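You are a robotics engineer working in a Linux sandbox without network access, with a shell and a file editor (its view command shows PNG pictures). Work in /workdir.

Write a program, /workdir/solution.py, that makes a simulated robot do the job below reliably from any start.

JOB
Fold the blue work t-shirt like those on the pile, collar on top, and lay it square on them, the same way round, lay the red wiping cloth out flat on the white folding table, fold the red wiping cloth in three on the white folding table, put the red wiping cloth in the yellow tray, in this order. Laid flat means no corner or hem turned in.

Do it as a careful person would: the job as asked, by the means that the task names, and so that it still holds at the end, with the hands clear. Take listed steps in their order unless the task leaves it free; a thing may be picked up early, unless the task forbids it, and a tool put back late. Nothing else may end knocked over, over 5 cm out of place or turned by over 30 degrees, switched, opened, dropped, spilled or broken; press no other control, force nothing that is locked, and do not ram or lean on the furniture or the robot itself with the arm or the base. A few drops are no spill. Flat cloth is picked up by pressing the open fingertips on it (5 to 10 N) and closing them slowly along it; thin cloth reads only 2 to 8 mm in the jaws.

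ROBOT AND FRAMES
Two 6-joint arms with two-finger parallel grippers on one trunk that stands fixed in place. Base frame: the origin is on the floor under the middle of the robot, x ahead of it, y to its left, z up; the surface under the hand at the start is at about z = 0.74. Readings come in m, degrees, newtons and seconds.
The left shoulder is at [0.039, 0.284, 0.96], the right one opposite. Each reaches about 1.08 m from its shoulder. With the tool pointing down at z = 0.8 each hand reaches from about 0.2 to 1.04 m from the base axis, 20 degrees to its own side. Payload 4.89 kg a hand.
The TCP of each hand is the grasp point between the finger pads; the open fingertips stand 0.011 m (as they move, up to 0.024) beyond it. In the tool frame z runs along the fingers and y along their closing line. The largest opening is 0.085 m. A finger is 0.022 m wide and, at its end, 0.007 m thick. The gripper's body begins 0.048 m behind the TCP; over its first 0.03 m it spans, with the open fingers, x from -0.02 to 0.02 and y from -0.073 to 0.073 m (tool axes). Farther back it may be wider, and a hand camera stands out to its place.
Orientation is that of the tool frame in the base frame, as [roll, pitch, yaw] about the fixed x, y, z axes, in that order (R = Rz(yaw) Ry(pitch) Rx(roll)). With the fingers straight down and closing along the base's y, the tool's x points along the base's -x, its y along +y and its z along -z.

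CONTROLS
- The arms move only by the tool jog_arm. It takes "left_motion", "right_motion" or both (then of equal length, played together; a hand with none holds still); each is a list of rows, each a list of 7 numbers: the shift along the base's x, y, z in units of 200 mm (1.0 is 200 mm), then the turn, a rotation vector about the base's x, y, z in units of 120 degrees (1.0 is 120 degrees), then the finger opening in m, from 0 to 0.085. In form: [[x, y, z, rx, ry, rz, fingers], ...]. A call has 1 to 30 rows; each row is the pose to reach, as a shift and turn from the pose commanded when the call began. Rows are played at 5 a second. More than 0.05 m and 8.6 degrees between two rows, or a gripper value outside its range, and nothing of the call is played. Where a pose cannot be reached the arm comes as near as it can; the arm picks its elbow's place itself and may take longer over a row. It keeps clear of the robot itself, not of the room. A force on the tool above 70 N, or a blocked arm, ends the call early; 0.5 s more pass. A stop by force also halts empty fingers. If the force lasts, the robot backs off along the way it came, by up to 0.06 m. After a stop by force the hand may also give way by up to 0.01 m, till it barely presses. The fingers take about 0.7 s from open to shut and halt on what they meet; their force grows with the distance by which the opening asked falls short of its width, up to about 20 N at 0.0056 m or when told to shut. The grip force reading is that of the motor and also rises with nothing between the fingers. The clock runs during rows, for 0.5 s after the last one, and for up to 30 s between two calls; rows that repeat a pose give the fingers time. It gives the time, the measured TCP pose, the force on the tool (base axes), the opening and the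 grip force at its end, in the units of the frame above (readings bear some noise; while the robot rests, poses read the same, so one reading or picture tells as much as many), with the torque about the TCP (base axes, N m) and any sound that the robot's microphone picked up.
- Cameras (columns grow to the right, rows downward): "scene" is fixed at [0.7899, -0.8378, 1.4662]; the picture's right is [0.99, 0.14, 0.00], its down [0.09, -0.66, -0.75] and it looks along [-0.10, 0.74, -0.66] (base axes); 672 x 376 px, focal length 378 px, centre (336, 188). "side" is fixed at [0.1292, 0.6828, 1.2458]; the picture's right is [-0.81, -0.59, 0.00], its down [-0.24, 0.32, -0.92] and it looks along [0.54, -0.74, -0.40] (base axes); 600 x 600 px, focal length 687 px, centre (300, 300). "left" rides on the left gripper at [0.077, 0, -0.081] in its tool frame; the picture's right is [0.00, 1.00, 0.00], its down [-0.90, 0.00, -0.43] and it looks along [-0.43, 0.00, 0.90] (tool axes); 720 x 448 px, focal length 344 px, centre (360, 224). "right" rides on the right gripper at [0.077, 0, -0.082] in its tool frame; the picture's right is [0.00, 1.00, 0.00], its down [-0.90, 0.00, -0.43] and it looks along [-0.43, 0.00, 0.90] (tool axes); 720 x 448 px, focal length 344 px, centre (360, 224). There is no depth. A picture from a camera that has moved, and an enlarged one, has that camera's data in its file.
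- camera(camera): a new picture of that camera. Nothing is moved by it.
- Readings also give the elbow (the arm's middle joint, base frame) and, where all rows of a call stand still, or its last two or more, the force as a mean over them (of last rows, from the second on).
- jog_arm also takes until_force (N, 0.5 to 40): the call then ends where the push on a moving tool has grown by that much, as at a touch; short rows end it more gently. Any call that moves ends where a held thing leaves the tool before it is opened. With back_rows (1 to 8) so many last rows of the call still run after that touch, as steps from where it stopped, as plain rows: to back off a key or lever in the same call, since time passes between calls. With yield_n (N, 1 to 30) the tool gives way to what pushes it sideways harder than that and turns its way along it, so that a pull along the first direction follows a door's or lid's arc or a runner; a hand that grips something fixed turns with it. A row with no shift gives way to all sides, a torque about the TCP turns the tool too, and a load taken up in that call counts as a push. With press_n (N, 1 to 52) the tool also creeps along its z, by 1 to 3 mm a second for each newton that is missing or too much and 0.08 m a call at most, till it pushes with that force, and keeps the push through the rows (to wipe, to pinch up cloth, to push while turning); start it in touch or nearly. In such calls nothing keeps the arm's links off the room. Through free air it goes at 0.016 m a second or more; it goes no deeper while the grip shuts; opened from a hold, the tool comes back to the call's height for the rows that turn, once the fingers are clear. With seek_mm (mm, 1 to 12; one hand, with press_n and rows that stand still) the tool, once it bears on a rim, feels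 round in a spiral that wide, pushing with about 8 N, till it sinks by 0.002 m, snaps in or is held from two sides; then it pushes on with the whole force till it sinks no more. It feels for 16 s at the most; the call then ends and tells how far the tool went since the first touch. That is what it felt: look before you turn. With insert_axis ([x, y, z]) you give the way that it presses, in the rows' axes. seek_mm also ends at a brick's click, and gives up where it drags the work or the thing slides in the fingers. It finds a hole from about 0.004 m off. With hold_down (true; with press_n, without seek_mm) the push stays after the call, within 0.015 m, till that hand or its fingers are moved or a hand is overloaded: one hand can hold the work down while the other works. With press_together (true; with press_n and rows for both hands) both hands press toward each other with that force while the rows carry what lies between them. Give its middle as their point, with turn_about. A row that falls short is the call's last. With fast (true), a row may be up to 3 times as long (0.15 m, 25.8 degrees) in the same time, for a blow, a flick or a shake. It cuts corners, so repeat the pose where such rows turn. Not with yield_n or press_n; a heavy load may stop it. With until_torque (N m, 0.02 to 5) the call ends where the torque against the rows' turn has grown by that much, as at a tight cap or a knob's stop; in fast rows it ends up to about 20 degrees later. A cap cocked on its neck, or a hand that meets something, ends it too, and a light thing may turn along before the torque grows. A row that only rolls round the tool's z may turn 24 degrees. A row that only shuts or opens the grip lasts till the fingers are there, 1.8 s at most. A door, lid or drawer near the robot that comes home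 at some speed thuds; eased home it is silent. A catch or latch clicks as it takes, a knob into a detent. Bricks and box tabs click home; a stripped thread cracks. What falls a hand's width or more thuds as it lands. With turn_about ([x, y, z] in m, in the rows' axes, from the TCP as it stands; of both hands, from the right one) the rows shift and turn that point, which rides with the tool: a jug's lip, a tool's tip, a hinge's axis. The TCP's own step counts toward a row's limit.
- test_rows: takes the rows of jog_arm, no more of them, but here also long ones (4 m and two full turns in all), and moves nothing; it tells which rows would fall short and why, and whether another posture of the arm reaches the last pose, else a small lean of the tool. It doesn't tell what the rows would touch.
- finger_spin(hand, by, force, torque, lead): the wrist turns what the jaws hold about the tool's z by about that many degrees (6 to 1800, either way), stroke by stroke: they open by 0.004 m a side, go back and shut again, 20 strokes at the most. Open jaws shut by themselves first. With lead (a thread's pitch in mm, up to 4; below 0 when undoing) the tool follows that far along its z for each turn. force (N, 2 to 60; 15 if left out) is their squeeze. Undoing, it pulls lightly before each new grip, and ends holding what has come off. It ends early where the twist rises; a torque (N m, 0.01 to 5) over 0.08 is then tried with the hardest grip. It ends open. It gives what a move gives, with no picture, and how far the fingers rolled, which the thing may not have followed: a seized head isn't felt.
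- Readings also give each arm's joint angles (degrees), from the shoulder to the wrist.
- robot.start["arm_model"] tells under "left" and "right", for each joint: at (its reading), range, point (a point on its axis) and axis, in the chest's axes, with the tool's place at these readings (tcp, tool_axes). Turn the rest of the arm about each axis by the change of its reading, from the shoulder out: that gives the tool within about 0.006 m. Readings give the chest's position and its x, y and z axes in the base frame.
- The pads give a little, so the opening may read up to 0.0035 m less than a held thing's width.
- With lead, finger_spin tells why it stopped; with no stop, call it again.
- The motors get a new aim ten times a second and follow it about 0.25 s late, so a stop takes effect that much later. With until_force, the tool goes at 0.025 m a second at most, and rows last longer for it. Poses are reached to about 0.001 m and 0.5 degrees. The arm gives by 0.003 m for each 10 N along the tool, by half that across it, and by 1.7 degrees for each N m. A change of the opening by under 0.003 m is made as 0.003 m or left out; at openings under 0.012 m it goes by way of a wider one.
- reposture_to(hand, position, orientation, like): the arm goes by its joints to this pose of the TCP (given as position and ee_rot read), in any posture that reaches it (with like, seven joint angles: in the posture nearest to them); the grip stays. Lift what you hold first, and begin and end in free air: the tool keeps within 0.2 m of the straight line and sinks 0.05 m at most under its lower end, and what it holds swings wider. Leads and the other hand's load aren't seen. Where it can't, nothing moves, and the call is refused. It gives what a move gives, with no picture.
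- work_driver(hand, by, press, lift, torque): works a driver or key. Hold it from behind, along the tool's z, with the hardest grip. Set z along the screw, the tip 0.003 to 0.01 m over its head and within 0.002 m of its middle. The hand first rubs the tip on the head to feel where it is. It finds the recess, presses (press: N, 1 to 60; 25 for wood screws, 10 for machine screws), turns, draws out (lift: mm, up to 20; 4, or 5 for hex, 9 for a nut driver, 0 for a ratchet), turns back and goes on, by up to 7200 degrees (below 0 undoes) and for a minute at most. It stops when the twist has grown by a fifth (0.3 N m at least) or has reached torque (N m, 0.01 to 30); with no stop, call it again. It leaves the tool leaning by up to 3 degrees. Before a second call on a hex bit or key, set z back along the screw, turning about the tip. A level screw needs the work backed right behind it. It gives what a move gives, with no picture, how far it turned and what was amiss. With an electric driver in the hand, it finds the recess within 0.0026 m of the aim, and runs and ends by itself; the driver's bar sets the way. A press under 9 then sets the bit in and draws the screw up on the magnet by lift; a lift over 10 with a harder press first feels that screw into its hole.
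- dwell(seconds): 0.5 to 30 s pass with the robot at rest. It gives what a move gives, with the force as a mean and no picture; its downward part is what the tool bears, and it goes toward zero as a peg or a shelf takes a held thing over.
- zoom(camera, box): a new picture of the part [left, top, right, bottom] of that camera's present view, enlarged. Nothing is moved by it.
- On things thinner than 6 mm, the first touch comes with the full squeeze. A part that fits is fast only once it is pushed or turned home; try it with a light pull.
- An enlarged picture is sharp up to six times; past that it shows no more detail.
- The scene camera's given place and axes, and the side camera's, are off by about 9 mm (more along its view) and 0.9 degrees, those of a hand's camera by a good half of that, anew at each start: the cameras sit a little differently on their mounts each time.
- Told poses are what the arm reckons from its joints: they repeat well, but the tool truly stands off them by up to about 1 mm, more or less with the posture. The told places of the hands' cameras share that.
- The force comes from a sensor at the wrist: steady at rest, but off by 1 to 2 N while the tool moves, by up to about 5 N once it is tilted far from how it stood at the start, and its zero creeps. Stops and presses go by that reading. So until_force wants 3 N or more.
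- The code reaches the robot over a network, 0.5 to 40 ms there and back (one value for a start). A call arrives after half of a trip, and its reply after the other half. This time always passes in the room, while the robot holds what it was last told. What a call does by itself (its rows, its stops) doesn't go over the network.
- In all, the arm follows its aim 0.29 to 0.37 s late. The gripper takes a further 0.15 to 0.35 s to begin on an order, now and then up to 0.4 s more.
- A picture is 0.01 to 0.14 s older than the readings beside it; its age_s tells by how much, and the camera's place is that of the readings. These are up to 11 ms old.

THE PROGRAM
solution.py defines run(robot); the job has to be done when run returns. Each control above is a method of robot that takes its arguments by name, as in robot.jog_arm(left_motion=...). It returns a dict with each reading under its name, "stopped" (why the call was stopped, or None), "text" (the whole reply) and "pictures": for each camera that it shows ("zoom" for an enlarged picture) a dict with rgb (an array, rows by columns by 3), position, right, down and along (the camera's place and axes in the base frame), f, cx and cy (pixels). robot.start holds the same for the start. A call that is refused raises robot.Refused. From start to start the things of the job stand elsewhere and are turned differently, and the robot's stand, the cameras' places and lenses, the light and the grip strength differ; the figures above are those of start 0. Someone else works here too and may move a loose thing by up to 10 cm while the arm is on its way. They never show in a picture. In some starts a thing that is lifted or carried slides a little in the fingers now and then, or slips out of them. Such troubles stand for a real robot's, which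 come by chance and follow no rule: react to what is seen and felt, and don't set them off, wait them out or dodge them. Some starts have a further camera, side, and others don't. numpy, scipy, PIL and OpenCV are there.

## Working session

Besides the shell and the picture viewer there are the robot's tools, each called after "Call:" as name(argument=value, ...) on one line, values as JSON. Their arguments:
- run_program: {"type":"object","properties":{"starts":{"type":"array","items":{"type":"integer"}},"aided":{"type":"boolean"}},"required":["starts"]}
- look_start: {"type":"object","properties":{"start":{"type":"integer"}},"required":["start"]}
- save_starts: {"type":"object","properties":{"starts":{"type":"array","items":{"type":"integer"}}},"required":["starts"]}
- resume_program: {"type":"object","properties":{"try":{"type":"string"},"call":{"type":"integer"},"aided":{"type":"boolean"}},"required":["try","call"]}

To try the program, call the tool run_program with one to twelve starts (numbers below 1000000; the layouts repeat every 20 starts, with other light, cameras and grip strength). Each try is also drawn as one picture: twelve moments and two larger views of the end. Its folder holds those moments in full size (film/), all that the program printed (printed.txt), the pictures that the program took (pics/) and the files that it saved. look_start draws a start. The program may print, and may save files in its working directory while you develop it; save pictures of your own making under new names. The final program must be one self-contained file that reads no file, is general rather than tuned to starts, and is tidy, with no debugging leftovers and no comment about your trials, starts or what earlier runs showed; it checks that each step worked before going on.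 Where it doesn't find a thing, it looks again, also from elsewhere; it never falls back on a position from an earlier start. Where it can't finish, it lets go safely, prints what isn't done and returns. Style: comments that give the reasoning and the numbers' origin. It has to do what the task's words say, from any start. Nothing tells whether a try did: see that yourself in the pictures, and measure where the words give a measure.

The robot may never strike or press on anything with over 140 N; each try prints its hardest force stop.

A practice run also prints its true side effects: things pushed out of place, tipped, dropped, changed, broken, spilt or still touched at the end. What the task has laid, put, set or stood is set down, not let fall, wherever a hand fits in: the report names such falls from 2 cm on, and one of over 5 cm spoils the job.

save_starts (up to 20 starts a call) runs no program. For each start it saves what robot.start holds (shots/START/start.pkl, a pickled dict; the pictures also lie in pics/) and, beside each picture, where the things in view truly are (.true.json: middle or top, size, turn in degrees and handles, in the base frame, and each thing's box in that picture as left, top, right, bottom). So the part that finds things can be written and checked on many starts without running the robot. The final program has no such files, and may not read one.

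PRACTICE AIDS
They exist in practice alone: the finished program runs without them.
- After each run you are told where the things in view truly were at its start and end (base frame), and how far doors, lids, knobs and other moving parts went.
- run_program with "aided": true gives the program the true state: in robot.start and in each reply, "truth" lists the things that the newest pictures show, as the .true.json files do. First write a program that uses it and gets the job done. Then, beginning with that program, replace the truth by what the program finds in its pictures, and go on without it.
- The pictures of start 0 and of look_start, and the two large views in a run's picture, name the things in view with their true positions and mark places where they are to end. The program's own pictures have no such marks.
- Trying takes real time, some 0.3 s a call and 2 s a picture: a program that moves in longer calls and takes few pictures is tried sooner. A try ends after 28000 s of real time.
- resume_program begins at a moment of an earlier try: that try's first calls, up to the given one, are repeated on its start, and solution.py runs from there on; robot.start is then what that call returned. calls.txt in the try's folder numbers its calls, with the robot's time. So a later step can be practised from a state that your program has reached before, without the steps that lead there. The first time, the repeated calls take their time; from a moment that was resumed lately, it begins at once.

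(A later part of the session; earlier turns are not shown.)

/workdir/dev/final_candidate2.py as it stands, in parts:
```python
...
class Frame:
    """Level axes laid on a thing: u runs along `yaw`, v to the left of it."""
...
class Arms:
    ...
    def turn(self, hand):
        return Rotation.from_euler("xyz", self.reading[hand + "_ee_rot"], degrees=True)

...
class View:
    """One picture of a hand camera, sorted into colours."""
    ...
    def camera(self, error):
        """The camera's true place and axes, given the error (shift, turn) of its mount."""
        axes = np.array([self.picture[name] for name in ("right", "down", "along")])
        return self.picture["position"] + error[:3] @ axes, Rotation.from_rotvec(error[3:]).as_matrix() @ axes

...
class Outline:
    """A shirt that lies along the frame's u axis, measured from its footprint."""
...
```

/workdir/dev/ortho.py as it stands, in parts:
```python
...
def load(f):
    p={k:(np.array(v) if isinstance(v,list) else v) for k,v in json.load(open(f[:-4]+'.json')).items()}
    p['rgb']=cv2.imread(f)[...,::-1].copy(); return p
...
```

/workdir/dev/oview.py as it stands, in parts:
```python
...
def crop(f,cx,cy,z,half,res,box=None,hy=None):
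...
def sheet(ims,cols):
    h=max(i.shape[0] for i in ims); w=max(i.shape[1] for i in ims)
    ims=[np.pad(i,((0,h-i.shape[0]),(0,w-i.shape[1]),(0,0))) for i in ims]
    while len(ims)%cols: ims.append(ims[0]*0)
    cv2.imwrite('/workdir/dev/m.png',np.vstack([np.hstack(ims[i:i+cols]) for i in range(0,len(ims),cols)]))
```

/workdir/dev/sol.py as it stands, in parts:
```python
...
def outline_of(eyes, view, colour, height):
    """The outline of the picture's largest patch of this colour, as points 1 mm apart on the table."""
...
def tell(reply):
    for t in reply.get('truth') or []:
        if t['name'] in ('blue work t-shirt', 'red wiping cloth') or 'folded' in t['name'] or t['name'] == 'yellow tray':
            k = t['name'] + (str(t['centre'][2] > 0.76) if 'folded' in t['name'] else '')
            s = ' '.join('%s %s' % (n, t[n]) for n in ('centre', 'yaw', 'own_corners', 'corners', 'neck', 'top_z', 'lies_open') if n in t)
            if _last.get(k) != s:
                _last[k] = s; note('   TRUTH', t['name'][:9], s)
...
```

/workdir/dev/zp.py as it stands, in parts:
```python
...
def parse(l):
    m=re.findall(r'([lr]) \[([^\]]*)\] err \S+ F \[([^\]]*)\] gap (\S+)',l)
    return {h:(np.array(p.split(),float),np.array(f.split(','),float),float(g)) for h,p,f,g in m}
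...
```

```bash
cd /workdir/dev; cat build.py; grep -n -B2 -A4 "now = Outline" src/c_shirt.py; grep -n -A4 "box = box._replace(frame=Frame(box.frame.origin, (box" src/e_tray.py; sed -n 358,412p src/d_cloth.py; grep -n -B1 -A6 "reply = self.arms.robot.camera" src/b_sight.py
```

```text
import glob,sys,re
src=''.join(open(f).read() for f in sorted(glob.glob('/workdir/dev/src/[a-y]_*.py')))
if len(sys.argv)>1 and sys.argv[1]=='final':
    src=''.join(l for l in src.splitlines(True) if not l.rstrip().endswith('# DEV'))
    src=src.replace('except Interrupted as trouble:','except Interrupted:')
    open('/workdir/solution.py','w').write(src)
else:
    src+=open('/workdir/dev/src/z_dev.py').read()
    open('/workdir/dev/sol.py','w').write(src)
    if len(sys.argv)>1:
        open('/workdir/solution.py','w').write(src+(open(sys.argv[1]).read() if sys.argv[1]!='dev' else ''))
77-        for mask, middle in product(patches(opened(whole & beside_pile, 0.006), 0.1), prints):
78-            if mask[cell_of(middle)]:
79:                now = Outline(mask, Frame(middle, shirt.frame.yaw))
80-                note('shirt', middle, 'hem', now.hem, 'top', now.top, 'edges', np.array([[now.edge(s, now.hem + k) for k in (0.03, 0.15, 0.3, 0.45, 0.55, 0.62)] for s in (-1, 1)]), say=True)  # DEV
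81-                return now
82-    raise Unfinished("the t-shirt can't be seen with its print on top")
83-
34:    box = box._replace(frame=Frame(box.frame.origin, (box.frame.yaw + 45) % 180 - 45))
35-    note('tray', box.frame.origin, box.frame.yaw, box.length, box.width, say=True)  # DEV
36-    return box
37-
38-
            cloth = brush_corners(arms, eyes, cloth, end, spot)
    return cloth


def flatten_cloth(arms, eyes, cloth, spot):
    """Lays the cloth out again and again till it is flat. Returns it as it lies in the end.

    A lay opens the trailing hem for sure, but can't open a fold that is caught in a grip.
    """
    trailing, shares, remedies = 0, [], cycle(("flip", "turn"))
    for number in range(16):
        if number >= P.get("rounds", 99): break  # DEV
        # What so many lays haven't changed is a crease's rounding, not a corner turned in.
        if is_flat(cloth, strict=number <= 8):
            break
        folded, remedy = openness(cloth) < 0.7, None
        # Two lays, one from either end, have brought nothing: folds are caught in the grips, or creased.
        if (len(shares) > 2 and shares[-1] < shares[-3] + 0.02
                or folded and len(shares) > 1 and abs(shares[-1] - shares[-2]) < 0.01):
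            remedy, shares = "hang" if folded else next(remedies), []
        elif has_lengthwise_fold(cloth) or not folded and not best_hem(cloth, spot):
            remedy = "turn"
        note('remedy', remedy) if remedy else 0  # DEV
        try:
            if remedy == "turn":   # so that the side hems are taken next
                cloth = slide_round(arms, eyes, cloth, np.copysign(90, cloth.box.frame.yaw) - cloth.box.frame.yaw, spot)
                trailing = 0
            # The hem that trailed in the last lay is the next to be taken, so that every corner gets its turn.
            pair = None if remedy == "hang" else best_hem(cloth, cloth.box.frame.origin + [0.14 * trailing, 0])
            corners = [corner for corner in cloth.corners[:3] if reaches("left", corner.point)]
            if pair or corners:
                trailing, turn = take_hem(arms, *pair) if pair else draw_out(arms, eyes, corners[0], spot, number > 0)
                # Trailing the other way, the cloth comes to lie on its other face, with the creases on top.
                flipped = bool(remedy == "flip" and pair)
                trailing *= -1 if flipped else 1
                before = openness(cloth)
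                lay_out(arms, spot, trailing, turn, slack=before < 0.9, wipe=not flipped)
                arms.move(left=rest("left", spot))
                cloth = look_at_cloth(eyes, spot - [0.03 * trailing, 0])
                if flipped and before > NEARLY_OPEN:
                    cloth = brush_corners(arms, eyes, cloth, trailing, spot)
                yaws = [90 - 90 * trailing] * (not flipped) + [90, -90]
                cloth = touch_up(arms, eyes, cloth, spot, yaws, brush=number > 0)
                shares.append(openness(cloth))
                continue
            fetch(arms, cloth, spot)
        except Interrupted as trouble:
            note('trouble', trouble, say=True)  # DEV
            arms.let_go()
            shares.append(openness(cloth))
        arms.move(left=rest("left", spot))
        cloth = look_at_cloth(eyes, spot)
    return cloth


112-    def shoot(self, hand):
113:        reply = self.arms.robot.camera(camera=hand)
114-        tell(reply)  # DEV
115-        return View(hand, reply["pictures"][hand])
116-
117-    def look(self, **poses):
118-        # The repeated pose lets the arm settle: a picture is older than the readings beside it.
119-        self.arms.move(**{hand: [pose, pose] for hand, pose in poses.items()})
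```

```bash
cd /workdir/dev; cp -r src src_before_last_tidy
python3 - <<'E'
import re
def sub(f,a,b):
    s=open(f).read(); assert s.count(a)==1,(f,a,s.count(a)); open(f,'w').write(s.replace(a,b))
s=open('src/c_shirt.py').read()
s=re.sub(r"                now = Outline\(mask, Frame\(middle, shirt.frame.yaw\)\)\n.*# DEV\n                return now\n","                return Outline(mask, Frame(middle, shirt.frame.yaw))\n",s)
open('src/c_shirt.py','w').write(s)
s=open('src/e_tray.py').read()
s=re.sub(r"    box = box._replace\(frame=Frame\(box.frame.origin, \(box.frame.yaw \+ 45\) % 180 - 45\)\)\n.*# DEV\n    return box\n","    return box._replace(frame=Frame(box.frame.origin, (box.frame.yaw + 45) % 180 - 45))\n",s)
open('src/e_tray.py','w').write(s)
sub('src/b_sight.py','''        reply = self.arms.robot.camera(camera=hand)
        tell(reply)  # DEV
        return View(hand, reply["pictures"][hand])
''','''        return View(hand, self.arms.robot.camera(camera=hand)["pictures"][hand])
''')
sub('src/d_cloth.py',"A lay opens the trailing hem for sure, but can't open a fold that is caught in a grip.","A lay opens the hem that trails, but can't open a fold that is caught in a grip.")
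sub('src/d_cloth.py',"# Two lays, one from either end, have brought nothing: folds are caught in the grips, or creased.","# Where two lays have brought nothing, folds are caught in the grips, or creased.")
sub('src/d_cloth.py',"# The hem that trailed in the last lay is the next to be taken, so that every corner gets its turn.","# The hem that trailed in the last lay has come open: it is the likeliest to be a true one.")
E
python3 build.py final; diff final_candidate2.py ../solution.py; python3 -m pyflakes ../solution.py 2>&1 | head; python3 -c "import ast;ast.parse(open('/workdir/solution.py').read())"; awk 'length>120' ../solution.py; cp ../solution.py final_candidate3.py; md5sum ../solution.py
```

```text
375,376c375
<         reply = self.arms.robot.camera(camera=hand)
<         return View(hand, reply["pictures"][hand])
---
>         return View(hand, self.arms.robot.camera(camera=hand)["pictures"][hand])
584,585c583
<                 now = Outline(mask, Frame(middle, shirt.frame.yaw))
<                 return now
---
>                 return Outline(mask, Frame(middle, shirt.frame.yaw))
1197c1195
<     A lay opens the trailing hem for sure, but can't open a fold that is caught in a grip.
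---
>     A lay opens the hem that trails, but can't open a fold that is caught in a grip.
1205c1203
<         # Two lays, one from either end, have brought nothing: folds are caught in the grips, or creased.
---
>         # Where two lays have brought nothing, folds are caught in the grips, or creased.
1215c1213
<             # The hem that trailed in the last lay is the next to be taken, so that every corner gets its turn.
---
>             # The hem that trailed in the last lay has come open: it is the likeliest to be a true one.
1284,1285c1282
<     box = box._replace(frame=Frame(box.frame.origin, (box.frame.yaw + 45) % 180 - 45))
<     return box
---
>     return box._replace(frame=Frame(box.frame.origin, (box.frame.yaw + 45) % 180 - 45))
python3.13: No module named pyflakes
ee0ed9513f1d086b3ace4b6282f14920  ../solution.py
```

Call:
run_program(starts=[400,401,402,403,404,405,406,407,408,409,410,411], aided=false)

```text
start 400: the program ran to its end; ended at 348 s after 146 calls; force stops 0; side effects: none; picture: runs/093_start400/film.png
truly, at the start (base frame, m): blue work t-shirt middle [0.668, 0.21, 0.742], its own corners (two of the hem, then the upper outer ends) [[0.301, 0.459, 0.742], [0.301, -0.039, 0.742], [0.85, -0.152, 0.741], [0.85, 0.572, 0.741]], the middle of its top edge [0.982, 0.21, 0.742], 100% lying open; red wiping cloth middle [0.533, -0.16, 0.756], its own corners [[0.472, -0.106, 0.741], [0.426, -0.196, 0.741], [0.664, -0.199, 0.741], [0.529, -0.052, 0.741]], 34% lying open; white folding table top [0.655, 0.212, 0.74], turned 90.0 degrees; wiper tray top [0.839, -0.328, 0.744], turned -83.0 degrees; green plug middle [0.411, -0.528, 0.747], turned 90.0 degrees; yellow tray middle [0.839, -0.328, 0.755], turned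 -83.0 degrees; green lead middle [0.521, -0.56, 0.743]; folded blue t-shirt middle [0.494, 0.646, 0.769], turned -87.0 degrees; folded blue t-shirt middle [0.499, 0.653, 0.75], turned -90.0 degrees
truly, at the end (base frame, m): blue work t-shirt middle [0.468, 0.648, 0.791], its own corners (two of the hem, then the upper outer ends) [[0.614, 0.716, 0.787], [0.609, 0.631, 0.791], [0.548, 0.645, 0.784], [0.549, 0.61, 0.801]], the middle of its top edge [0.649, 0.657, 0.781], 29% lying open; red wiping cloth middle [0.835, -0.326, 0.747], its own corners [[0.708, -0.402, 0.745], [0.969, -0.372, 0.746], [0.948, -0.277, 0.771], [0.701, -0.291, 0.75]], 39% lying open; white folding table top [0.655, 0.212, 0.74], turned 90.0 degrees; wiper tray top [0.833, -0.332, 0.744], turned -84.0 degrees; folded blue t-shirt middle [0.488, 0.641, 0.769], turned -87.0 degrees; folded blue t-shirt middle [0.494, 0.646, 0.75], turned -90.0 degrees

start 401: the program ran to its end; ended at 575 s after 252 calls; force stops 0; side effects: none; picture: runs/093_start401/film.png
truly, at the start (base frame, m): blue work t-shirt middle [0.618, 0.11, 0.742], its own corners (two of the hem, then the upper outer ends) [[0.251, 0.359, 0.742], [0.251, -0.139, 0.742], [0.8, -0.252, 0.741], [0.8, 0.472, 0.741]], the middle of its top edge [0.932, 0.11, 0.742], 100% lying open; red wiping cloth middle [0.483, -0.26, 0.756], its own corners [[0.422, -0.206, 0.741], [0.376, -0.296, 0.741], [0.614, -0.299, 0.741], [0.479, -0.152, 0.741]], 34% lying open; white folding table top [0.605, 0.112, 0.74], turned 90.0 degrees; wiper tray top [0.688, -0.458, 0.744], turned -86.0 degrees; yellow tray middle [0.688, -0.458, 0.755], turned -86.0 degrees; green lead middle [0.471, -0.66, 0.743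]; green plug middle [0.361, -0.628, 0.747], turned 90.0 degrees; green plug middle [0.361, -0.692, 0.747], turned 90.0 degrees; yellow lead middle [0.471, -0.82, 0.743]
truly, at the end (base frame, m): blue work t-shirt middle [0.423, 0.556, 0.792], its own corners (two of the hem, then the upper outer ends) [[0.575, 0.647, 0.787], [0.574, 0.498, 0.786], [0.494, 0.54, 0.785], [0.519, 0.561, 0.793]], the middle of its top edge [0.603, 0.555, 0.781], 29% lying open; red wiping cloth middle [0.687, -0.451, 0.747], its own corners [[0.822, -0.509, 0.745], [0.558, -0.51, 0.745], [0.553, -0.408, 0.749], [0.808, -0.397, 0.746]], 38% lying open; white folding table top [0.605, 0.112, 0.74], turned 90.0 degrees; wiper tray top [0.688, -0.461, 0.744], turned -87.0 degrees; folded blue t-shirt middle [0.438, 0.552, 0.769], turned -88.0 degrees; folded blue t-shirt middle [0.443, 0.556, 0.75], turned -91.0 degrees; yellow tray middle [0.688, -0.461, 0.755], turned -87.0 degrees

start 402: the program ran to its end; ended at 347 s after 151 calls; force stops 0; side effects: none; picture: runs/093_start402/film.png
truly, at the start (base frame, m): blue work t-shirt middle [0.618, 0.16, 0.742], its own corners (two of the hem, then the upper outer ends) [[0.251, 0.409, 0.742], [0.251, -0.089, 0.742], [0.801, -0.202, 0.741], [0.8, 0.522, 0.741]], the middle of its top edge [0.931, 0.16, 0.742], 100% lying open; red wiping cloth middle [0.482, -0.21, 0.757], its own corners [[0.422, -0.155, 0.741], [0.376, -0.246, 0.741], [0.614, -0.257, 0.773], [0.478, -0.1, 0.741]], 33% lying open; white folding table top [0.605, 0.163, 0.74], turned 90.0 degrees; wiper tray top [0.755, -0.345, 0.744], turned -90.0 degrees; yellow tray middle [0.755, -0.345, 0.755], turned -90.0 degrees; green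 lead middle [0.471, -0.61, 0.743]
truly, at the end (base frame, m): blue work t-shirt middle [0.428, 0.551, 0.792], its own corners (two of the hem, then the upper outer ends) [[0.582, 0.64, 0.785], [0.581, 0.527, 0.785], [0.499, 0.544, 0.784], [0.505, 0.518, 0.8]], the middle of its top edge [0.607, 0.564, 0.781], 28% lying open; red wiping cloth middle [0.759, -0.342, 0.747], its own corners [[0.891, -0.298, 0.746], [0.631, -0.294, 0.748], [0.625, -0.403, 0.745], [0.89, -0.386, 0.745]], 38% lying open; white folding table top [0.605, 0.163, 0.74], turned 90.0 degrees; wiper tray top [0.756, -0.347, 0.744], turned -90.0 degrees; folded blue t-shirt middle [0.448, 0.548, 0.769], turned -87.0 degrees; folded blue t-shirt middle [0.454, 0.553, 0.75], turned -90.0 degrees; yellow tray middle [0.756, -0.347, 0.755], turned -90.0 degrees

start 403: the program ran to its end; ended at 311 s after 130 calls; force stops 0; side effects: none; picture: runs/093_start403/film.png
truly, at the start (base frame, m): blue work t-shirt middle [0.668, 0.26, 0.742], its own corners (two of the hem, then the upper outer ends) [[0.301, 0.509, 0.742], [0.301, 0.011, 0.742], [0.85, -0.102, 0.741], [0.85, 0.622, 0.741]], the middle of its top edge [0.982, 0.26, 0.742], 100% lying open; red wiping cloth middle [0.532, -0.11, 0.757], its own corners [[0.472, -0.055, 0.741], [0.426, -0.146, 0.741], [0.664, -0.157, 0.773], [0.528, 0.0, 0.741]], 33% lying open; white folding table top [0.655, 0.262, 0.74], turned 90.0 degrees; wiper tray top [0.805, -0.245, 0.744], turned -90.0 degrees; yellow tray middle [0.805, -0.245, 0.755], turned -90.0 degrees; green lead middle [0.521, -0.51, 0.743]; green plug middle [0.411, -0.478, 0.747], turned 90.0 degrees
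truly, at the end (base frame, m): blue work t-shirt middle [0.501, 0.703, 0.791], its own corners (two of the hem, then the upper outer ends) [[0.647, 0.765, 0.788], [0.641, 0.671, 0.793], [0.573, 0.698, 0.784], [0.59, 0.696, 0.801]], the middle of its top edge [0.681, 0.701, 0.781], 28% lying open; red wiping cloth middle [0.8, -0.241, 0.747], its own corners [[0.668, -0.303, 0.745], [0.932, -0.297, 0.745], [0.929, -0.19, 0.747], [0.668, -0.195, 0.747]], 40% lying open; white folding table top [0.655, 0.262, 0.74], turned 90.0 degrees; wiper tray top [0.803, -0.248, 0.744], turned -91.0 degrees; folded blue t-shirt middle [0.521, 0.695, 0.769], turned -88.0 degrees; folded blue t-shirt middle [0.526, 0.701, 0.75], turned -91.0 degrees

start 404: the program ran to its end; ended at 406 s after 181 calls; force stops 0; side effects: none; picture: runs/093_start404/film.png
truly, at the start (base frame, m): blue work t-shirt middle [0.618, 0.16, 0.742], its own corners (two of the hem, then the upper outer ends) [[0.251, 0.409, 0.742], [0.251, -0.089, 0.742], [0.8, -0.202, 0.741], [0.8, 0.522, 0.741]], the middle of its top edge [0.932, 0.16, 0.742], 100% lying open; red wiping cloth middle [0.482, -0.21, 0.757], its own corners [[0.422, -0.155, 0.741], [0.376, -0.246, 0.741], [0.614, -0.257, 0.773], [0.478, -0.1, 0.741]], 33% lying open; white folding table top [0.605, 0.162, 0.74], turned 90.0 degrees; wiper tray top [0.755, -0.345, 0.744], turned -90.0 degrees; yellow tray middle [0.755, -0.345, 0.755], turned -90.0 degrees
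truly, at the end (base frame, m): blue work t-shirt middle [0.427, 0.614, 0.792], its own corners (two of the hem, then the upper outer ends) [[0.573, 0.666, 0.787], [0.569, 0.587, 0.791], [0.513, 0.614, 0.784], [0.513, 0.595, 0.799]], the middle of its top edge [0.606, 0.608, 0.781], 28% lying open; red wiping cloth middle [0.753, -0.345, 0.747], its own corners [[0.879, -0.302, 0.75], [0.627, -0.29, 0.749], [0.619, -0.401, 0.745], [0.864, -0.393, 0.745]], 38% lying open; white folding table top [0.605, 0.162, 0.74], turned 90.0 degrees; wiper tray top [0.754, -0.348, 0.744], turned -90.0 degrees; folded blue t-shirt middle [0.444, 0.607, 0.769], turned -91.0 degrees; folded blue t-shirt middle [0.449, 0.611, 0.75], turned -93.0 degrees; yellow tray middle [0.754, -0.348, 0.755], turned -90.0 degrees

start 405: the program ran to its end; ended at 681 s after 308 calls; force stops 0; side effects: none; picture: runs/093_start405/film.png
truly, at the start (base frame, m): blue work t-shirt middle [0.618, 0.16, 0.742], its own corners (two of the hem, then the upper outer ends) [[0.251, 0.409, 0.742], [0.251, -0.089, 0.742], [0.8, -0.202, 0.741], [0.8, 0.522, 0.741]], the middle of its top edge [0.932, 0.16, 0.742], 100% lying open; red wiping cloth middle [0.482, -0.21, 0.757], its own corners [[0.422, -0.155, 0.741], [0.376, -0.246, 0.741], [0.614, -0.257, 0.773], [0.478, -0.1, 0.741]], 33% lying open; white folding table top [0.605, 0.162, 0.74], turned 90.0 degrees; wiper tray top [0.755, -0.345, 0.744], turned -90.0 degrees; yellow tray middle [0.755, -0.345, 0.755], turned -90.0 degrees; folded blue t-shirt middle [0.434, 0.584, 0.769], turned -88.0 degrees; folded blue t-shirt middle [0.44, 0.59, 0.75], turned -91.0 degrees
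truly, at the end (base frame, m): blue work t-shirt middle [0.41, 0.581, 0.791], its own corners (two of the hem, then the upper outer ends) [[0.555, 0.659, 0.787], [0.574, 0.532, 0.785], [0.481, 0.608, 0.784], [0.484, 0.533, 0.802]], the middle of its top edge [0.589, 0.588, 0.781], 28% lying open; red wiping cloth middle [0.76, -0.336, 0.747], its own corners [[0.89, -0.396, 0.747], [0.632, -0.399, 0.745], [0.628, -0.299, 0.754], [0.89, -0.29, 0.75]], 40% lying open; white folding table top [0.605, 0.162, 0.74], turned 90.0 degrees; wiper tray top [0.755, -0.346, 0.744], turned -90.0 degrees; folded blue t-shirt middle [0.431, 0.58, 0.769], turned -87.0 degrees; folded blue t-shirt middle [0.436, 0.584, 0.75], turned -89.0 degrees; yellow tray middle [0.755, -0.346, 0.755], turned -90.0 degrees

start 406: the program ran to its end; ended at 363 s after 151 calls; force stops 0; side effects: none; picture: runs/093_start406/film.png
truly, at the start (base frame, m): blue work t-shirt middle [0.618, 0.16, 0.742], its own corners (two of the hem, then the upper outer ends) [[0.251, 0.409, 0.742], [0.251, -0.089, 0.742], [0.801, -0.202, 0.741], [0.8, 0.522, 0.741]], the middle of its top edge [0.931, 0.16, 0.742], 100% lying open; red wiping cloth middle [0.481, -0.21, 0.757], its own corners [[0.422, -0.155, 0.741], [0.376, -0.246, 0.741], [0.612, -0.251, 0.773], [0.479, -0.102, 0.741]], 33% lying open; white folding table top [0.605, 0.163, 0.74], turned 90.0 degrees; wiper tray top [0.776, -0.336, 0.744], turned -89.0 degrees; yellow tray middle [0.776, -0.336, 0.755], turned -89.0 degrees
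truly, at the end (base frame, m): blue work t-shirt middle [0.429, 0.61, 0.791], its own corners (two of the hem, then the upper outer ends) [[0.579, 0.717, 0.789], [0.583, 0.566, 0.787], [0.513, 0.594, 0.784], [0.519, 0.598, 0.794]], the middle of its top edge [0.61, 0.609, 0.781], 28% lying open; red wiping cloth middle [0.784, -0.331, 0.747], its own corners [[0.655, -0.397, 0.745], [0.918, -0.383, 0.745], [0.91, -0.278, 0.752], [0.652, -0.289, 0.75]], 39% lying open; white folding table top [0.605, 0.163, 0.74], turned 90.0 degrees; wiper tray top [0.775, -0.338, 0.744], turned -90.0 degrees; folded blue t-shirt middle [0.449, 0.601, 0.769], turned -89.0 degrees; folded blue t-shirt middle [0.455, 0.606, 0.75], turned -91.0 degrees; yellow tray middle [0.775, -0.338, 0.755], turned -90.0 degrees

start 407: the program ran to its end; ended at 307 s after 135 calls; force stops 0; side effects: none; picture: runs/093_start407/film.png
truly, at the start (base frame, m): blue work t-shirt middle [0.618, 0.21, 0.742], its own corners (two of the hem, then the upper outer ends) [[0.251, 0.459, 0.742], [0.251, -0.039, 0.742], [0.8, -0.152, 0.741], [0.8, 0.572, 0.741]], the middle of its top edge [0.932, 0.21, 0.742], 100% lying open; red wiping cloth middle [0.482, -0.16, 0.757], its own corners [[0.422, -0.105, 0.741], [0.376, -0.196, 0.741], [0.614, -0.207, 0.773], [0.478, -0.05, 0.741]], 33% lying open; white folding table top [0.605, 0.212, 0.74], turned 90.0 degrees; wiper tray top [0.755, -0.295, 0.744], turned -90.0 degrees; yellow tray middle [0.755, -0.295, 0.755], turned -90.0 degrees
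truly, at the end (base frame, m): blue work t-shirt middle [0.405, 0.65, 0.793], its own corners (two of the hem, then the upper outer ends) [[0.541, 0.768, 0.781], [0.551, 0.625, 0.791], [0.473, 0.666, 0.785], [0.472, 0.669, 0.795]], the middle of its top edge [0.576, 0.667, 0.781], 28% lying open; red wiping cloth middle [0.757, -0.286, 0.75], its own corners [[0.887, -0.244, 0.751], [0.633, -0.242, 0.758], [0.626, -0.352, 0.745], [0.849, -0.302, 0.745]], 36% lying open; white folding table top [0.605, 0.212, 0.74], turned 90.0 degrees; wiper tray top [0.755, -0.296, 0.744], turned -90.0 degrees; folded blue t-shirt middle [0.425, 0.644, 0.769], turned -84.0 degrees; folded blue t-shirt middle [0.43, 0.649, 0.75], turned -86.0 degrees; yellow tray middle [0.755, -0.296, 0.755], turned -90.0 degrees

start 408: the program ran to its end; ended at 409 s after 172 calls; force stops 0; side effects: none; picture: runs/093_start408/film.png
truly, at the start (base frame, m): blue work t-shirt middle [0.618, 0.06, 0.742], its own corners (two of the hem, then the upper outer ends) [[0.251, 0.309, 0.742], [0.251, -0.189, 0.742], [0.801, -0.302, 0.741], [0.8, 0.422, 0.741]], the middle of its top edge [0.931, 0.06, 0.742], 100% lying open; red wiping cloth middle [0.482, -0.31, 0.757], its own corners [[0.422, -0.255, 0.741], [0.376, -0.346, 0.741], [0.614, -0.357, 0.773], [0.478, -0.2, 0.741]], 33% lying open; white folding table top [0.605, 0.063, 0.74], turned 90.0 degrees; wiper tray top [0.755, -0.445, 0.744], turned -90.0 degrees; green plug middle [0.361, -0.678, 0.747], turned 90.0 degrees; yellow tray middle [0.755, -0.445, 0.755], turned -90.0 degrees; green lead middle [0.471, -0.71, 0.743]
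truly, at the end (base frame, m): blue work t-shirt middle [0.411, 0.468, 0.792], its own corners (two of the hem, then the upper outer ends) [[0.553, 0.55, 0.79], [0.545, 0.463, 0.794], [0.481, 0.495, 0.784], [0.499, 0.447, 0.811]], the middle of its top edge [0.597, 0.458, 0.781], 29% lying open; red wiping cloth middle [0.75, -0.44, 0.747], its own corners [[0.619, -0.501, 0.745], [0.881, -0.503, 0.746], [0.879, -0.394, 0.754], [0.621, -0.387, 0.747]], 39% lying open; white folding table top [0.605, 0.063, 0.74], turned 90.0 degrees; wiper tray top [0.755, -0.445, 0.744], turned -90.0 degrees; folded blue t-shirt middle [0.434, 0.467, 0.769], turned -86.0 degrees; folded blue t-shirt middle [0.438, 0.472, 0.75], turned -88.0 degrees; yellow tray middle [0.755, -0.445, 0.755], turned -90.0 degrees

start 409: the program ran to its end; ended at 402 s after 172 calls; force stops 0; side effects: none; picture: runs/093_start409/film.png
truly, at the start (base frame, m): blue work t-shirt middle [0.568, 0.11, 0.742], its own corners (two of the hem, then the upper outer ends) [[0.201, 0.359, 0.742], [0.201, -0.139, 0.742], [0.751, -0.252, 0.741], [0.75, 0.472, 0.741]], the middle of its top edge [0.881, 0.11, 0.742], 100% lying open; red wiping cloth middle [0.433, -0.259, 0.756], its own corners [[0.372, -0.206, 0.741], [0.326, -0.296, 0.741], [0.564, -0.299, 0.741], [0.429, -0.152, 0.741]], 34% lying open; white folding table top [0.555, 0.113, 0.74], turned 90.0 degrees; wiper tray top [0.762, -0.474, 0.744], turned 5.0 degrees; yellow tray middle [0.762, -0.474, 0.755], turned 5.0 degrees
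truly, at the end (base frame, m): blue work t-shirt middle [0.363, 0.537, 0.793], its own corners (two of the hem, then the upper outer ends) [[0.506, 0.673, 0.781], [0.503, 0.497, 0.795], [0.441, 0.538, 0.784], [0.45, 0.537, 0.801]], the middle of its top edge [0.541, 0.535, 0.781], 28% lying open; red wiping cloth middle [0.771, -0.477, 0.747], its own corners [[0.833, -0.601, 0.747], [0.805, -0.342, 0.75], [0.694, -0.352, 0.748], [0.727, -0.612, 0.748]], 39% lying open; white folding table top [0.555, 0.113, 0.74], turned 90.0 degrees; wiper tray top [0.764, -0.475, 0.744], turned 5.0 degrees; folded blue t-shirt middle [0.385, 0.527, 0.769], turned -88.0 degrees; folded blue t-shirt middle [0.39, 0.532, 0.75], turned -91.0 degrees; yellow tray middle [0.764, -0.475, 0.755], turned 5.0 degrees

start 410: the program ran to its end; ended at 343 s after 141 calls; force stops 0; side effects: none; picture: runs/093_start410/film.png
truly, at the start (base frame, m): blue work t-shirt middle [0.668, 0.16, 0.742], its own corners (two of the hem, then the upper outer ends) [[0.301, 0.409, 0.742], [0.301, -0.089, 0.742], [0.851, -0.202, 0.741], [0.85, 0.522, 0.741]], the middle of its top edge [0.981, 0.16, 0.742], 100% lying open; red wiping cloth middle [0.532, -0.21, 0.757], its own corners [[0.472, -0.155, 0.741], [0.426, -0.246, 0.741], [0.664, -0.257, 0.773], [0.528, -0.1, 0.741]], 33% lying open; white folding table top [0.655, 0.163, 0.74], turned 90.0 degrees; wiper tray top [0.805, -0.345, 0.744], turned -90.0 degrees; yellow tray middle [0.805, -0.345, 0.755], turned -90.0 degrees; green lead middle [0.521, -0.61, 0.743]
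truly, at the end (base frame, m): blue work t-shirt middle [0.481, 0.575, 0.792], its own corners (two of the hem, then the upper outer ends) [[0.63, 0.655, 0.788], [0.63, 0.559, 0.787], [0.563, 0.574, 0.784], [0.554, 0.544, 0.804]], the middle of its top edge [0.659, 0.58, 0.781], 27% lying open; red wiping cloth middle [0.801, -0.344, 0.748], its own corners [[0.672, -0.403, 0.745], [0.9, -0.395, 0.745], [0.932, -0.302, 0.756], [0.671, -0.291, 0.749]], 37% lying open; white folding table top [0.655, 0.163, 0.74], turned 90.0 degrees; wiper tray top [0.806, -0.347, 0.744], turned -90.0 degrees; folded blue t-shirt middle [0.504, 0.571, 0.769], turned -86.0 degrees; folded blue t-shirt middle [0.509, 0.577, 0.75], turned -88.0 degrees

start 411: the program ran to its end; ended at 326 s after 137 calls; force stops 0; side effects: none; picture: runs/093_start411/film.png
truly, at the start (base frame, m): blue work t-shirt middle [0.568, 0.16, 0.742], its own corners (two of the hem, then the upper outer ends) [[0.201, 0.409, 0.742], [0.201, -0.089, 0.742], [0.75, -0.202, 0.741], [0.75, 0.522, 0.741]], the middle of its top edge [0.882, 0.16, 0.742], 100% lying open; red wiping cloth middle [0.433, -0.21, 0.756], its own corners [[0.372, -0.156, 0.741], [0.326, -0.246, 0.741], [0.564, -0.249, 0.741], [0.429, -0.102, 0.741]], 34% lying open; white folding table top [0.555, 0.162, 0.74], turned 90.0 degrees; wiper tray top [0.735, -0.417, 0.744], turned -94.0 degrees; yellow tray middle [0.735, -0.417, 0.755], turned -94.0 degrees
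truly, at the end (base frame, m): blue work t-shirt middle [0.378, 0.601, 0.792], its own corners (two of the hem, then the upper outer ends) [[0.527, 0.69, 0.788], [0.547, 0.527, 0.784], [0.465, 0.594, 0.785], [0.454, 0.629, 0.805]], the middle of its top edge [0.554, 0.62, 0.781], 29% lying open; red wiping cloth middle [0.729, -0.413, 0.748], its own corners [[0.59, -0.465, 0.745], [0.855, -0.478, 0.746], [0.864, -0.376, 0.756], [0.613, -0.359, 0.757]], 38% lying open; white folding table top [0.555, 0.162, 0.74], turned 90.0 degrees; wiper tray top [0.73, -0.42, 0.744], turned -93.0 degrees; folded blue t-shirt middle [0.396, 0.6, 0.769], turned -85.0 degrees; folded blue t-shirt middle [0.401, 0.605, 0.75], turned -88.0 degrees; yellow tray middle [0.73, -0.42, 0.755], turned -93.0 degrees
```

```bash
cd /workdir/runs; for d in 093_*; do echo "$d: $(cat $d/printed.txt | head -5)"; done; cd ../dev; cat oview.py | head -60; cat zfold.py; ls ../runs/093_start400 ../runs/093_start400/pics | head -70
```

```text
093_start400: 
093_start401: 
093_start402: 
093_start403: 
093_start404: 
093_start405: 
093_start406: 
093_start407: 
093_start408: 
093_start409: 
093_start410: 
093_start411: 
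"""oview.py z half res cols file:cx:cy ...   calibrated ortho crops"""
import sys,re,os; sys.path.insert(0,'/workdir/dev')
from ortho import load
import numpy as np,cv2
from scipy.spatial.transform import Rotation
def errs(f):
    d=os.path.dirname(os.path.dirname(f))
    try: return eval([l for l in open(d+'/log.txt') if l.startswith('errors')][-1][7:])
    except Exception: return {'left':[0]*6,'right':[0]*6}
def crop(f,cx,cy,z,half,res,box=None,hy=None):
    p=load(f); e=np.array(errs(f).get(f[:-4].split('_')[-1],[0]*6))
    A=np.array([p['right'],p['down'],p['along']]); pos=p['position']+e[:3]@A; A=Rotation.from_rotvec(e[3:]).as_matrix()@A
    hy=hy or half
    X,Y=np.meshgrid(np.arange(cx+half,cx-half+1e-9,-res),np.arange(cy+hy,cy-hy+1e-9,-res),indexing='ij')
    D=(np.dstack([X,Y,np.full_like(X,z)])-pos)@A.T
    u=p['cx']-.5+p['f']*D[...,0]/D[...,2]; v=p['cy']-.5+p['f']*D[...,1]/D[...,2]
    im=cv2.remap(p['rgb'],u.astype('f4'),v.astype('f4'),cv2.INTER_CUBIC)[...,::-1]
    im=np.clip(im*(225/np.percentile(im,97)),0,255); im=(255*(im/255.)**0.85).astype(np.uint8).copy()
    if box:
        L,W,yaw=box; c,s=np.cos(np.radians(yaw)),np.sin(np.radians(yaw))
        pts=[((hy-(a*L/2*s+b*W/2*c))/res,(half-(a*L/2*c-b*W/2*s))/res) for a,b in((1,1),(1,-1),(-1,-1),(-1,1))]
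        cv2.polylines(im,[np.round(pts).astype(np.int32)],True,(0,0,255),1)
    cv2.putText(im,f.split('/')[-3]+' '+os.path.basename(f)[:-4],(3,14),0,0.45,(0,0,160),1)
    return im
def sheet(ims,cols):
    h=max(i.shape[0] for i in ims); w=max(i.shape[1] for i in ims)
    ims=[np.pad(i,((0,h-i.shape[0]),(0,w-i.shape[1]),(0,0))) for i in ims]
    while len(ims)%cols: ims.append(ims[0]*0)
    cv2.imwrite('/workdir/dev/m.png',np.vstack([np.hstack(ims[i:i+cols]) for i in range(0,len(ims),cols)]))
"""zfold.py COLS RUN...: the cloth before and after each Z-fold"""
import sys,glob,re; sys.path.insert(0,'/workdir/dev')
from oview import *
import sol
class E: pass
ims=[]
for d in sys.argv[2:]:
    got=[f for f in sorted(glob.glob(d+'/pics/*right.png')) if abs(load(f)['position'][2]-1.28)<0.004 and not f.endswith('000_right.png')]
    e=E(); e.error={h:np.array(x) for h,x in errs(got[0]).items()}
    A=[]
    for f in got:
        o=sol.outline_of(e,sol.View('right',load(f)),'red',0.003)
        A.append((0,None) if o is None or len(o)<10 else (cv2.contourArea(o.astype('f4')),(o.max(0)+o.min(0))/2))
    for k in range(1,len(got)):
        if A[k-1][0]>0.07 and 0.018<A[k][0]<0.036:
            for j in (k-1,k):
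                im=crop(got[j],*A[k-1][1],0.745,0.175,0.00135); g=cv2.cvtColor(im,cv2.COLOR_BGR2LAB); g[...,0]=cv2.createCLAHE(3,(2,2)).apply(g[...,0]); ims.append(cv2.cvtColor(g,cv2.COLOR_LAB2BGR))
sheet(ims,int(sys.argv[1]))
../runs/093_start400:
calls.txt
film
film.png
pics
printed.txt
solution.py

../runs/093_start400/pics:
000_left.json
000_left.png
000_right.json
000_right.png
000_scene.json
000_scene.png
000_side.json
000_side.png
002_left.json
002_left.png
003_right.json
003_right.png
006_left.json
006_left.png
007_right.json
007_right.png
009_left.json
009_left.png
010_right.json
010_right.png
015_left.json
015_left.png
026_left.json
026_left.png
027_right.json
027_right.png
038_left.json
038_left.png
039_right.json
039_right.png
041_left.json
041_left.png
050_left.json
050_left.png
064_left.json
064_left.png
065_left.json
065_left.png
075_left.json
075_left.png
078_right.json
078_right.png
080_right.json
080_right.png
094_right.json
094_right.png
102_right.json
102_right.png
111_right.json
111_right.png
119_right.json
119_right.png
131_right.json
131_right.png
139_right.json
139_right.png
149_right.json
149_right.png
151_right.json
151_right.png
159_right.json
```

```bash
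cd /workdir/dev; cat > judge.py <<'E'
"""judge.py shirts|tray RUN...  : last views of the pile / of the tray"""
import sys,glob; sys.path.insert(0,'/workdir/dev')
from oview import *
import sol
class E: error={'left':np.zeros(6),'right':np.zeros(6)}
def enh(im):
    g=cv2.cvtColor(im,cv2.COLOR_BGR2LAB); g[...,0]=cv2.createCLAHE(2.5,(2,2)).apply(g[...,0]); return cv2.cvtColor(g,cv2.COLOR_LAB2BGR)
ims=[]
for d in sys.argv[2:]:
    if sys.argv[1]=='shirts':
        f=sorted(glob.glob(d+'/pics/*left.png'))[-1]; p=load(f)
        o=sol.outline_of(E,sol.View('left',p),'blue',0.05); c=p['position'][:2]
        o=o[np.linalg.norm(o-c,axis=1)<0.3]; c=(o.max(0)+o.min(0))/2
        ims.append(enh(crop(f,*c,0.79,0.235,0.0011,hy=0.19)))
    else:
        f=sorted(glob.glob(d+'/pics/*right.png'))[-1]; p=load(f)
        o=sol.outline_of(E,sol.View('right',p),'red',0.003); c=(o.max(0)+o.min(0))/2
        ims.append(enh(crop(f,*c,0.745,0.2,0.0011,hy=0.16)))
sheet(ims,4)
E
python3 judge.py shirts ../runs/093_*; cp m.png m1.png; python3 judge.py tray ../runs/093_*; cp m.png m2.png; python3 zfold.py 6 ../runs/093_*; cp m.png m3.png
```

```text
Traceback (most recent call last):
  File "/workdir/dev/zfold.py", line 9, in <module>
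    e=E(); e.error={h:np.array(x) for h,x in errs(got[0]).items()}
                                                  ~~~^^^
IndexError: list index out of range
```

View /workdir/dev/m1.png

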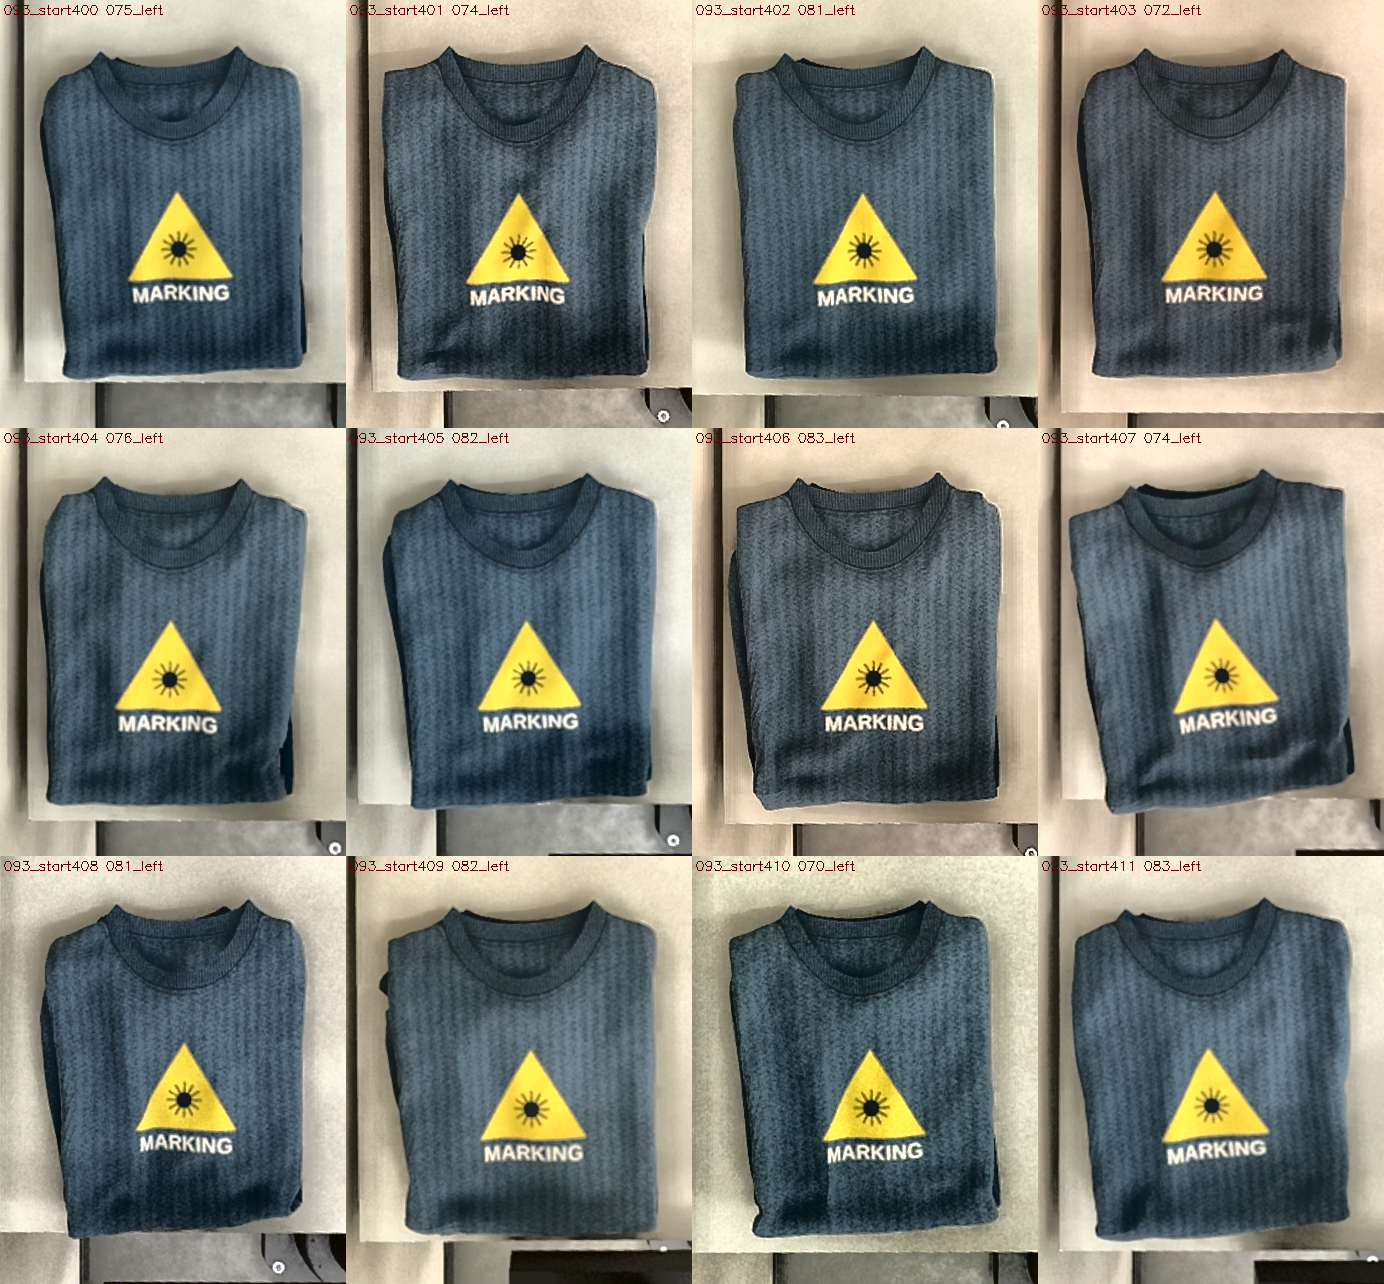

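View /workdir/dev/m2.png

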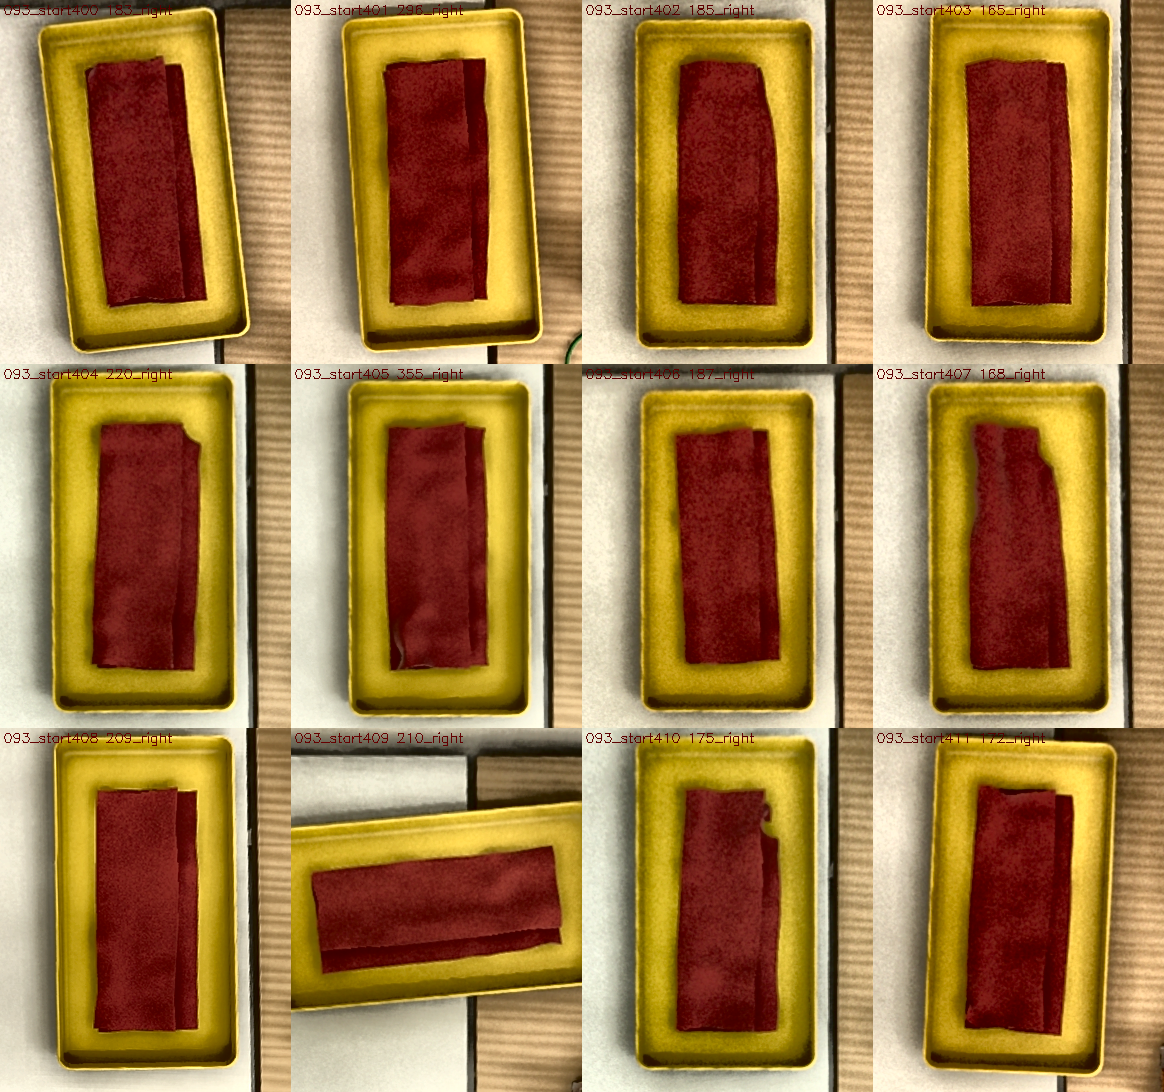

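View /workdir/dev/m3.png

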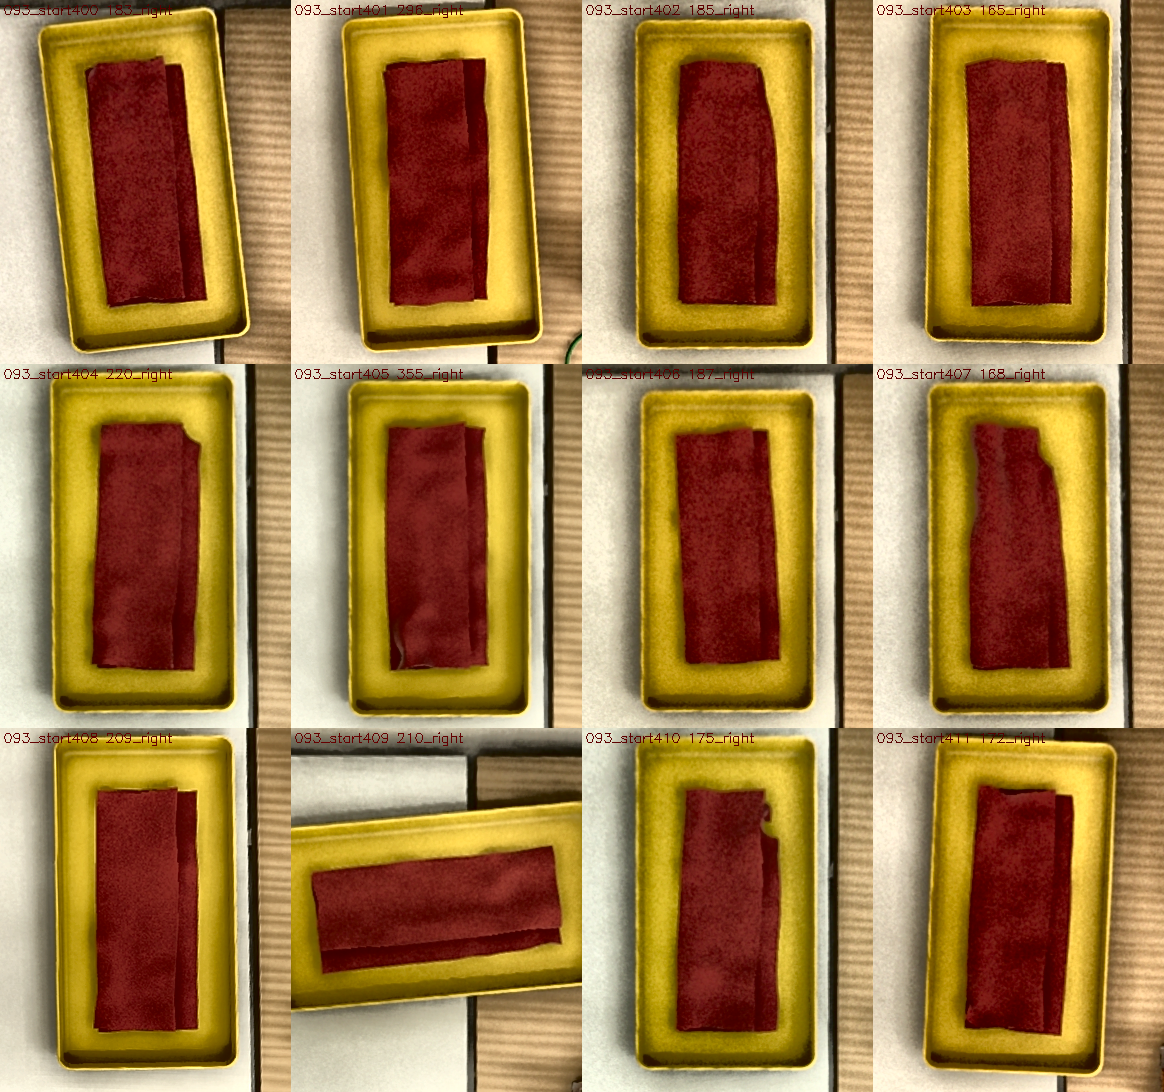

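```bash
cd /workdir/dev; python3 - <<'E'
import glob
from oview import *
for d in sorted(glob.glob('../runs/093_*')):
    z=[round(float(load(f)['position'][2]),4) for f in sorted(glob.glob(d+'/pics/*right.png'))]
    print(d,z[6:10],len(z))
E
sed -i 's/-1.28)<0.004/-1.28)<0.012/' zfold.py; python3 zfold.py 6 ../runs/093_*
```

```text
../runs/093_start400 [1.2803, 1.2806, 1.28, 1.2805] 21
../runs/093_start401 [1.2801, 1.2805, 1.2806, 1.2806] 34
../runs/093_start402 [1.2802, 1.2806, 1.2805, 1.281] 21
../runs/093_start403 [1.2805, 1.2809, 1.2804, 1.2798] 20
../runs/093_start404 [1.2813, 1.2805, 1.2802, 1.2808] 27
../runs/093_start405 [1.2804, 1.2807, 1.2807, 1.2806] 43
../runs/093_start406 [1.2723, 1.2717, 1.2717, 1.2728] 21
../runs/093_start407 [1.2805, 1.2803, 1.28, 1.2805] 21
../runs/093_start408 [1.2804, 1.2808, 1.2801, 1.2812] 25
../runs/093_start409 [1.2801, 1.2808, 1.2798, 1.282] 23
../runs/093_start410 [1.28, 1.281, 1.2806, 1.2805] 21
../runs/093_start411 [1.2801, 1.2808, 1.2809, 1.2808] 19
```

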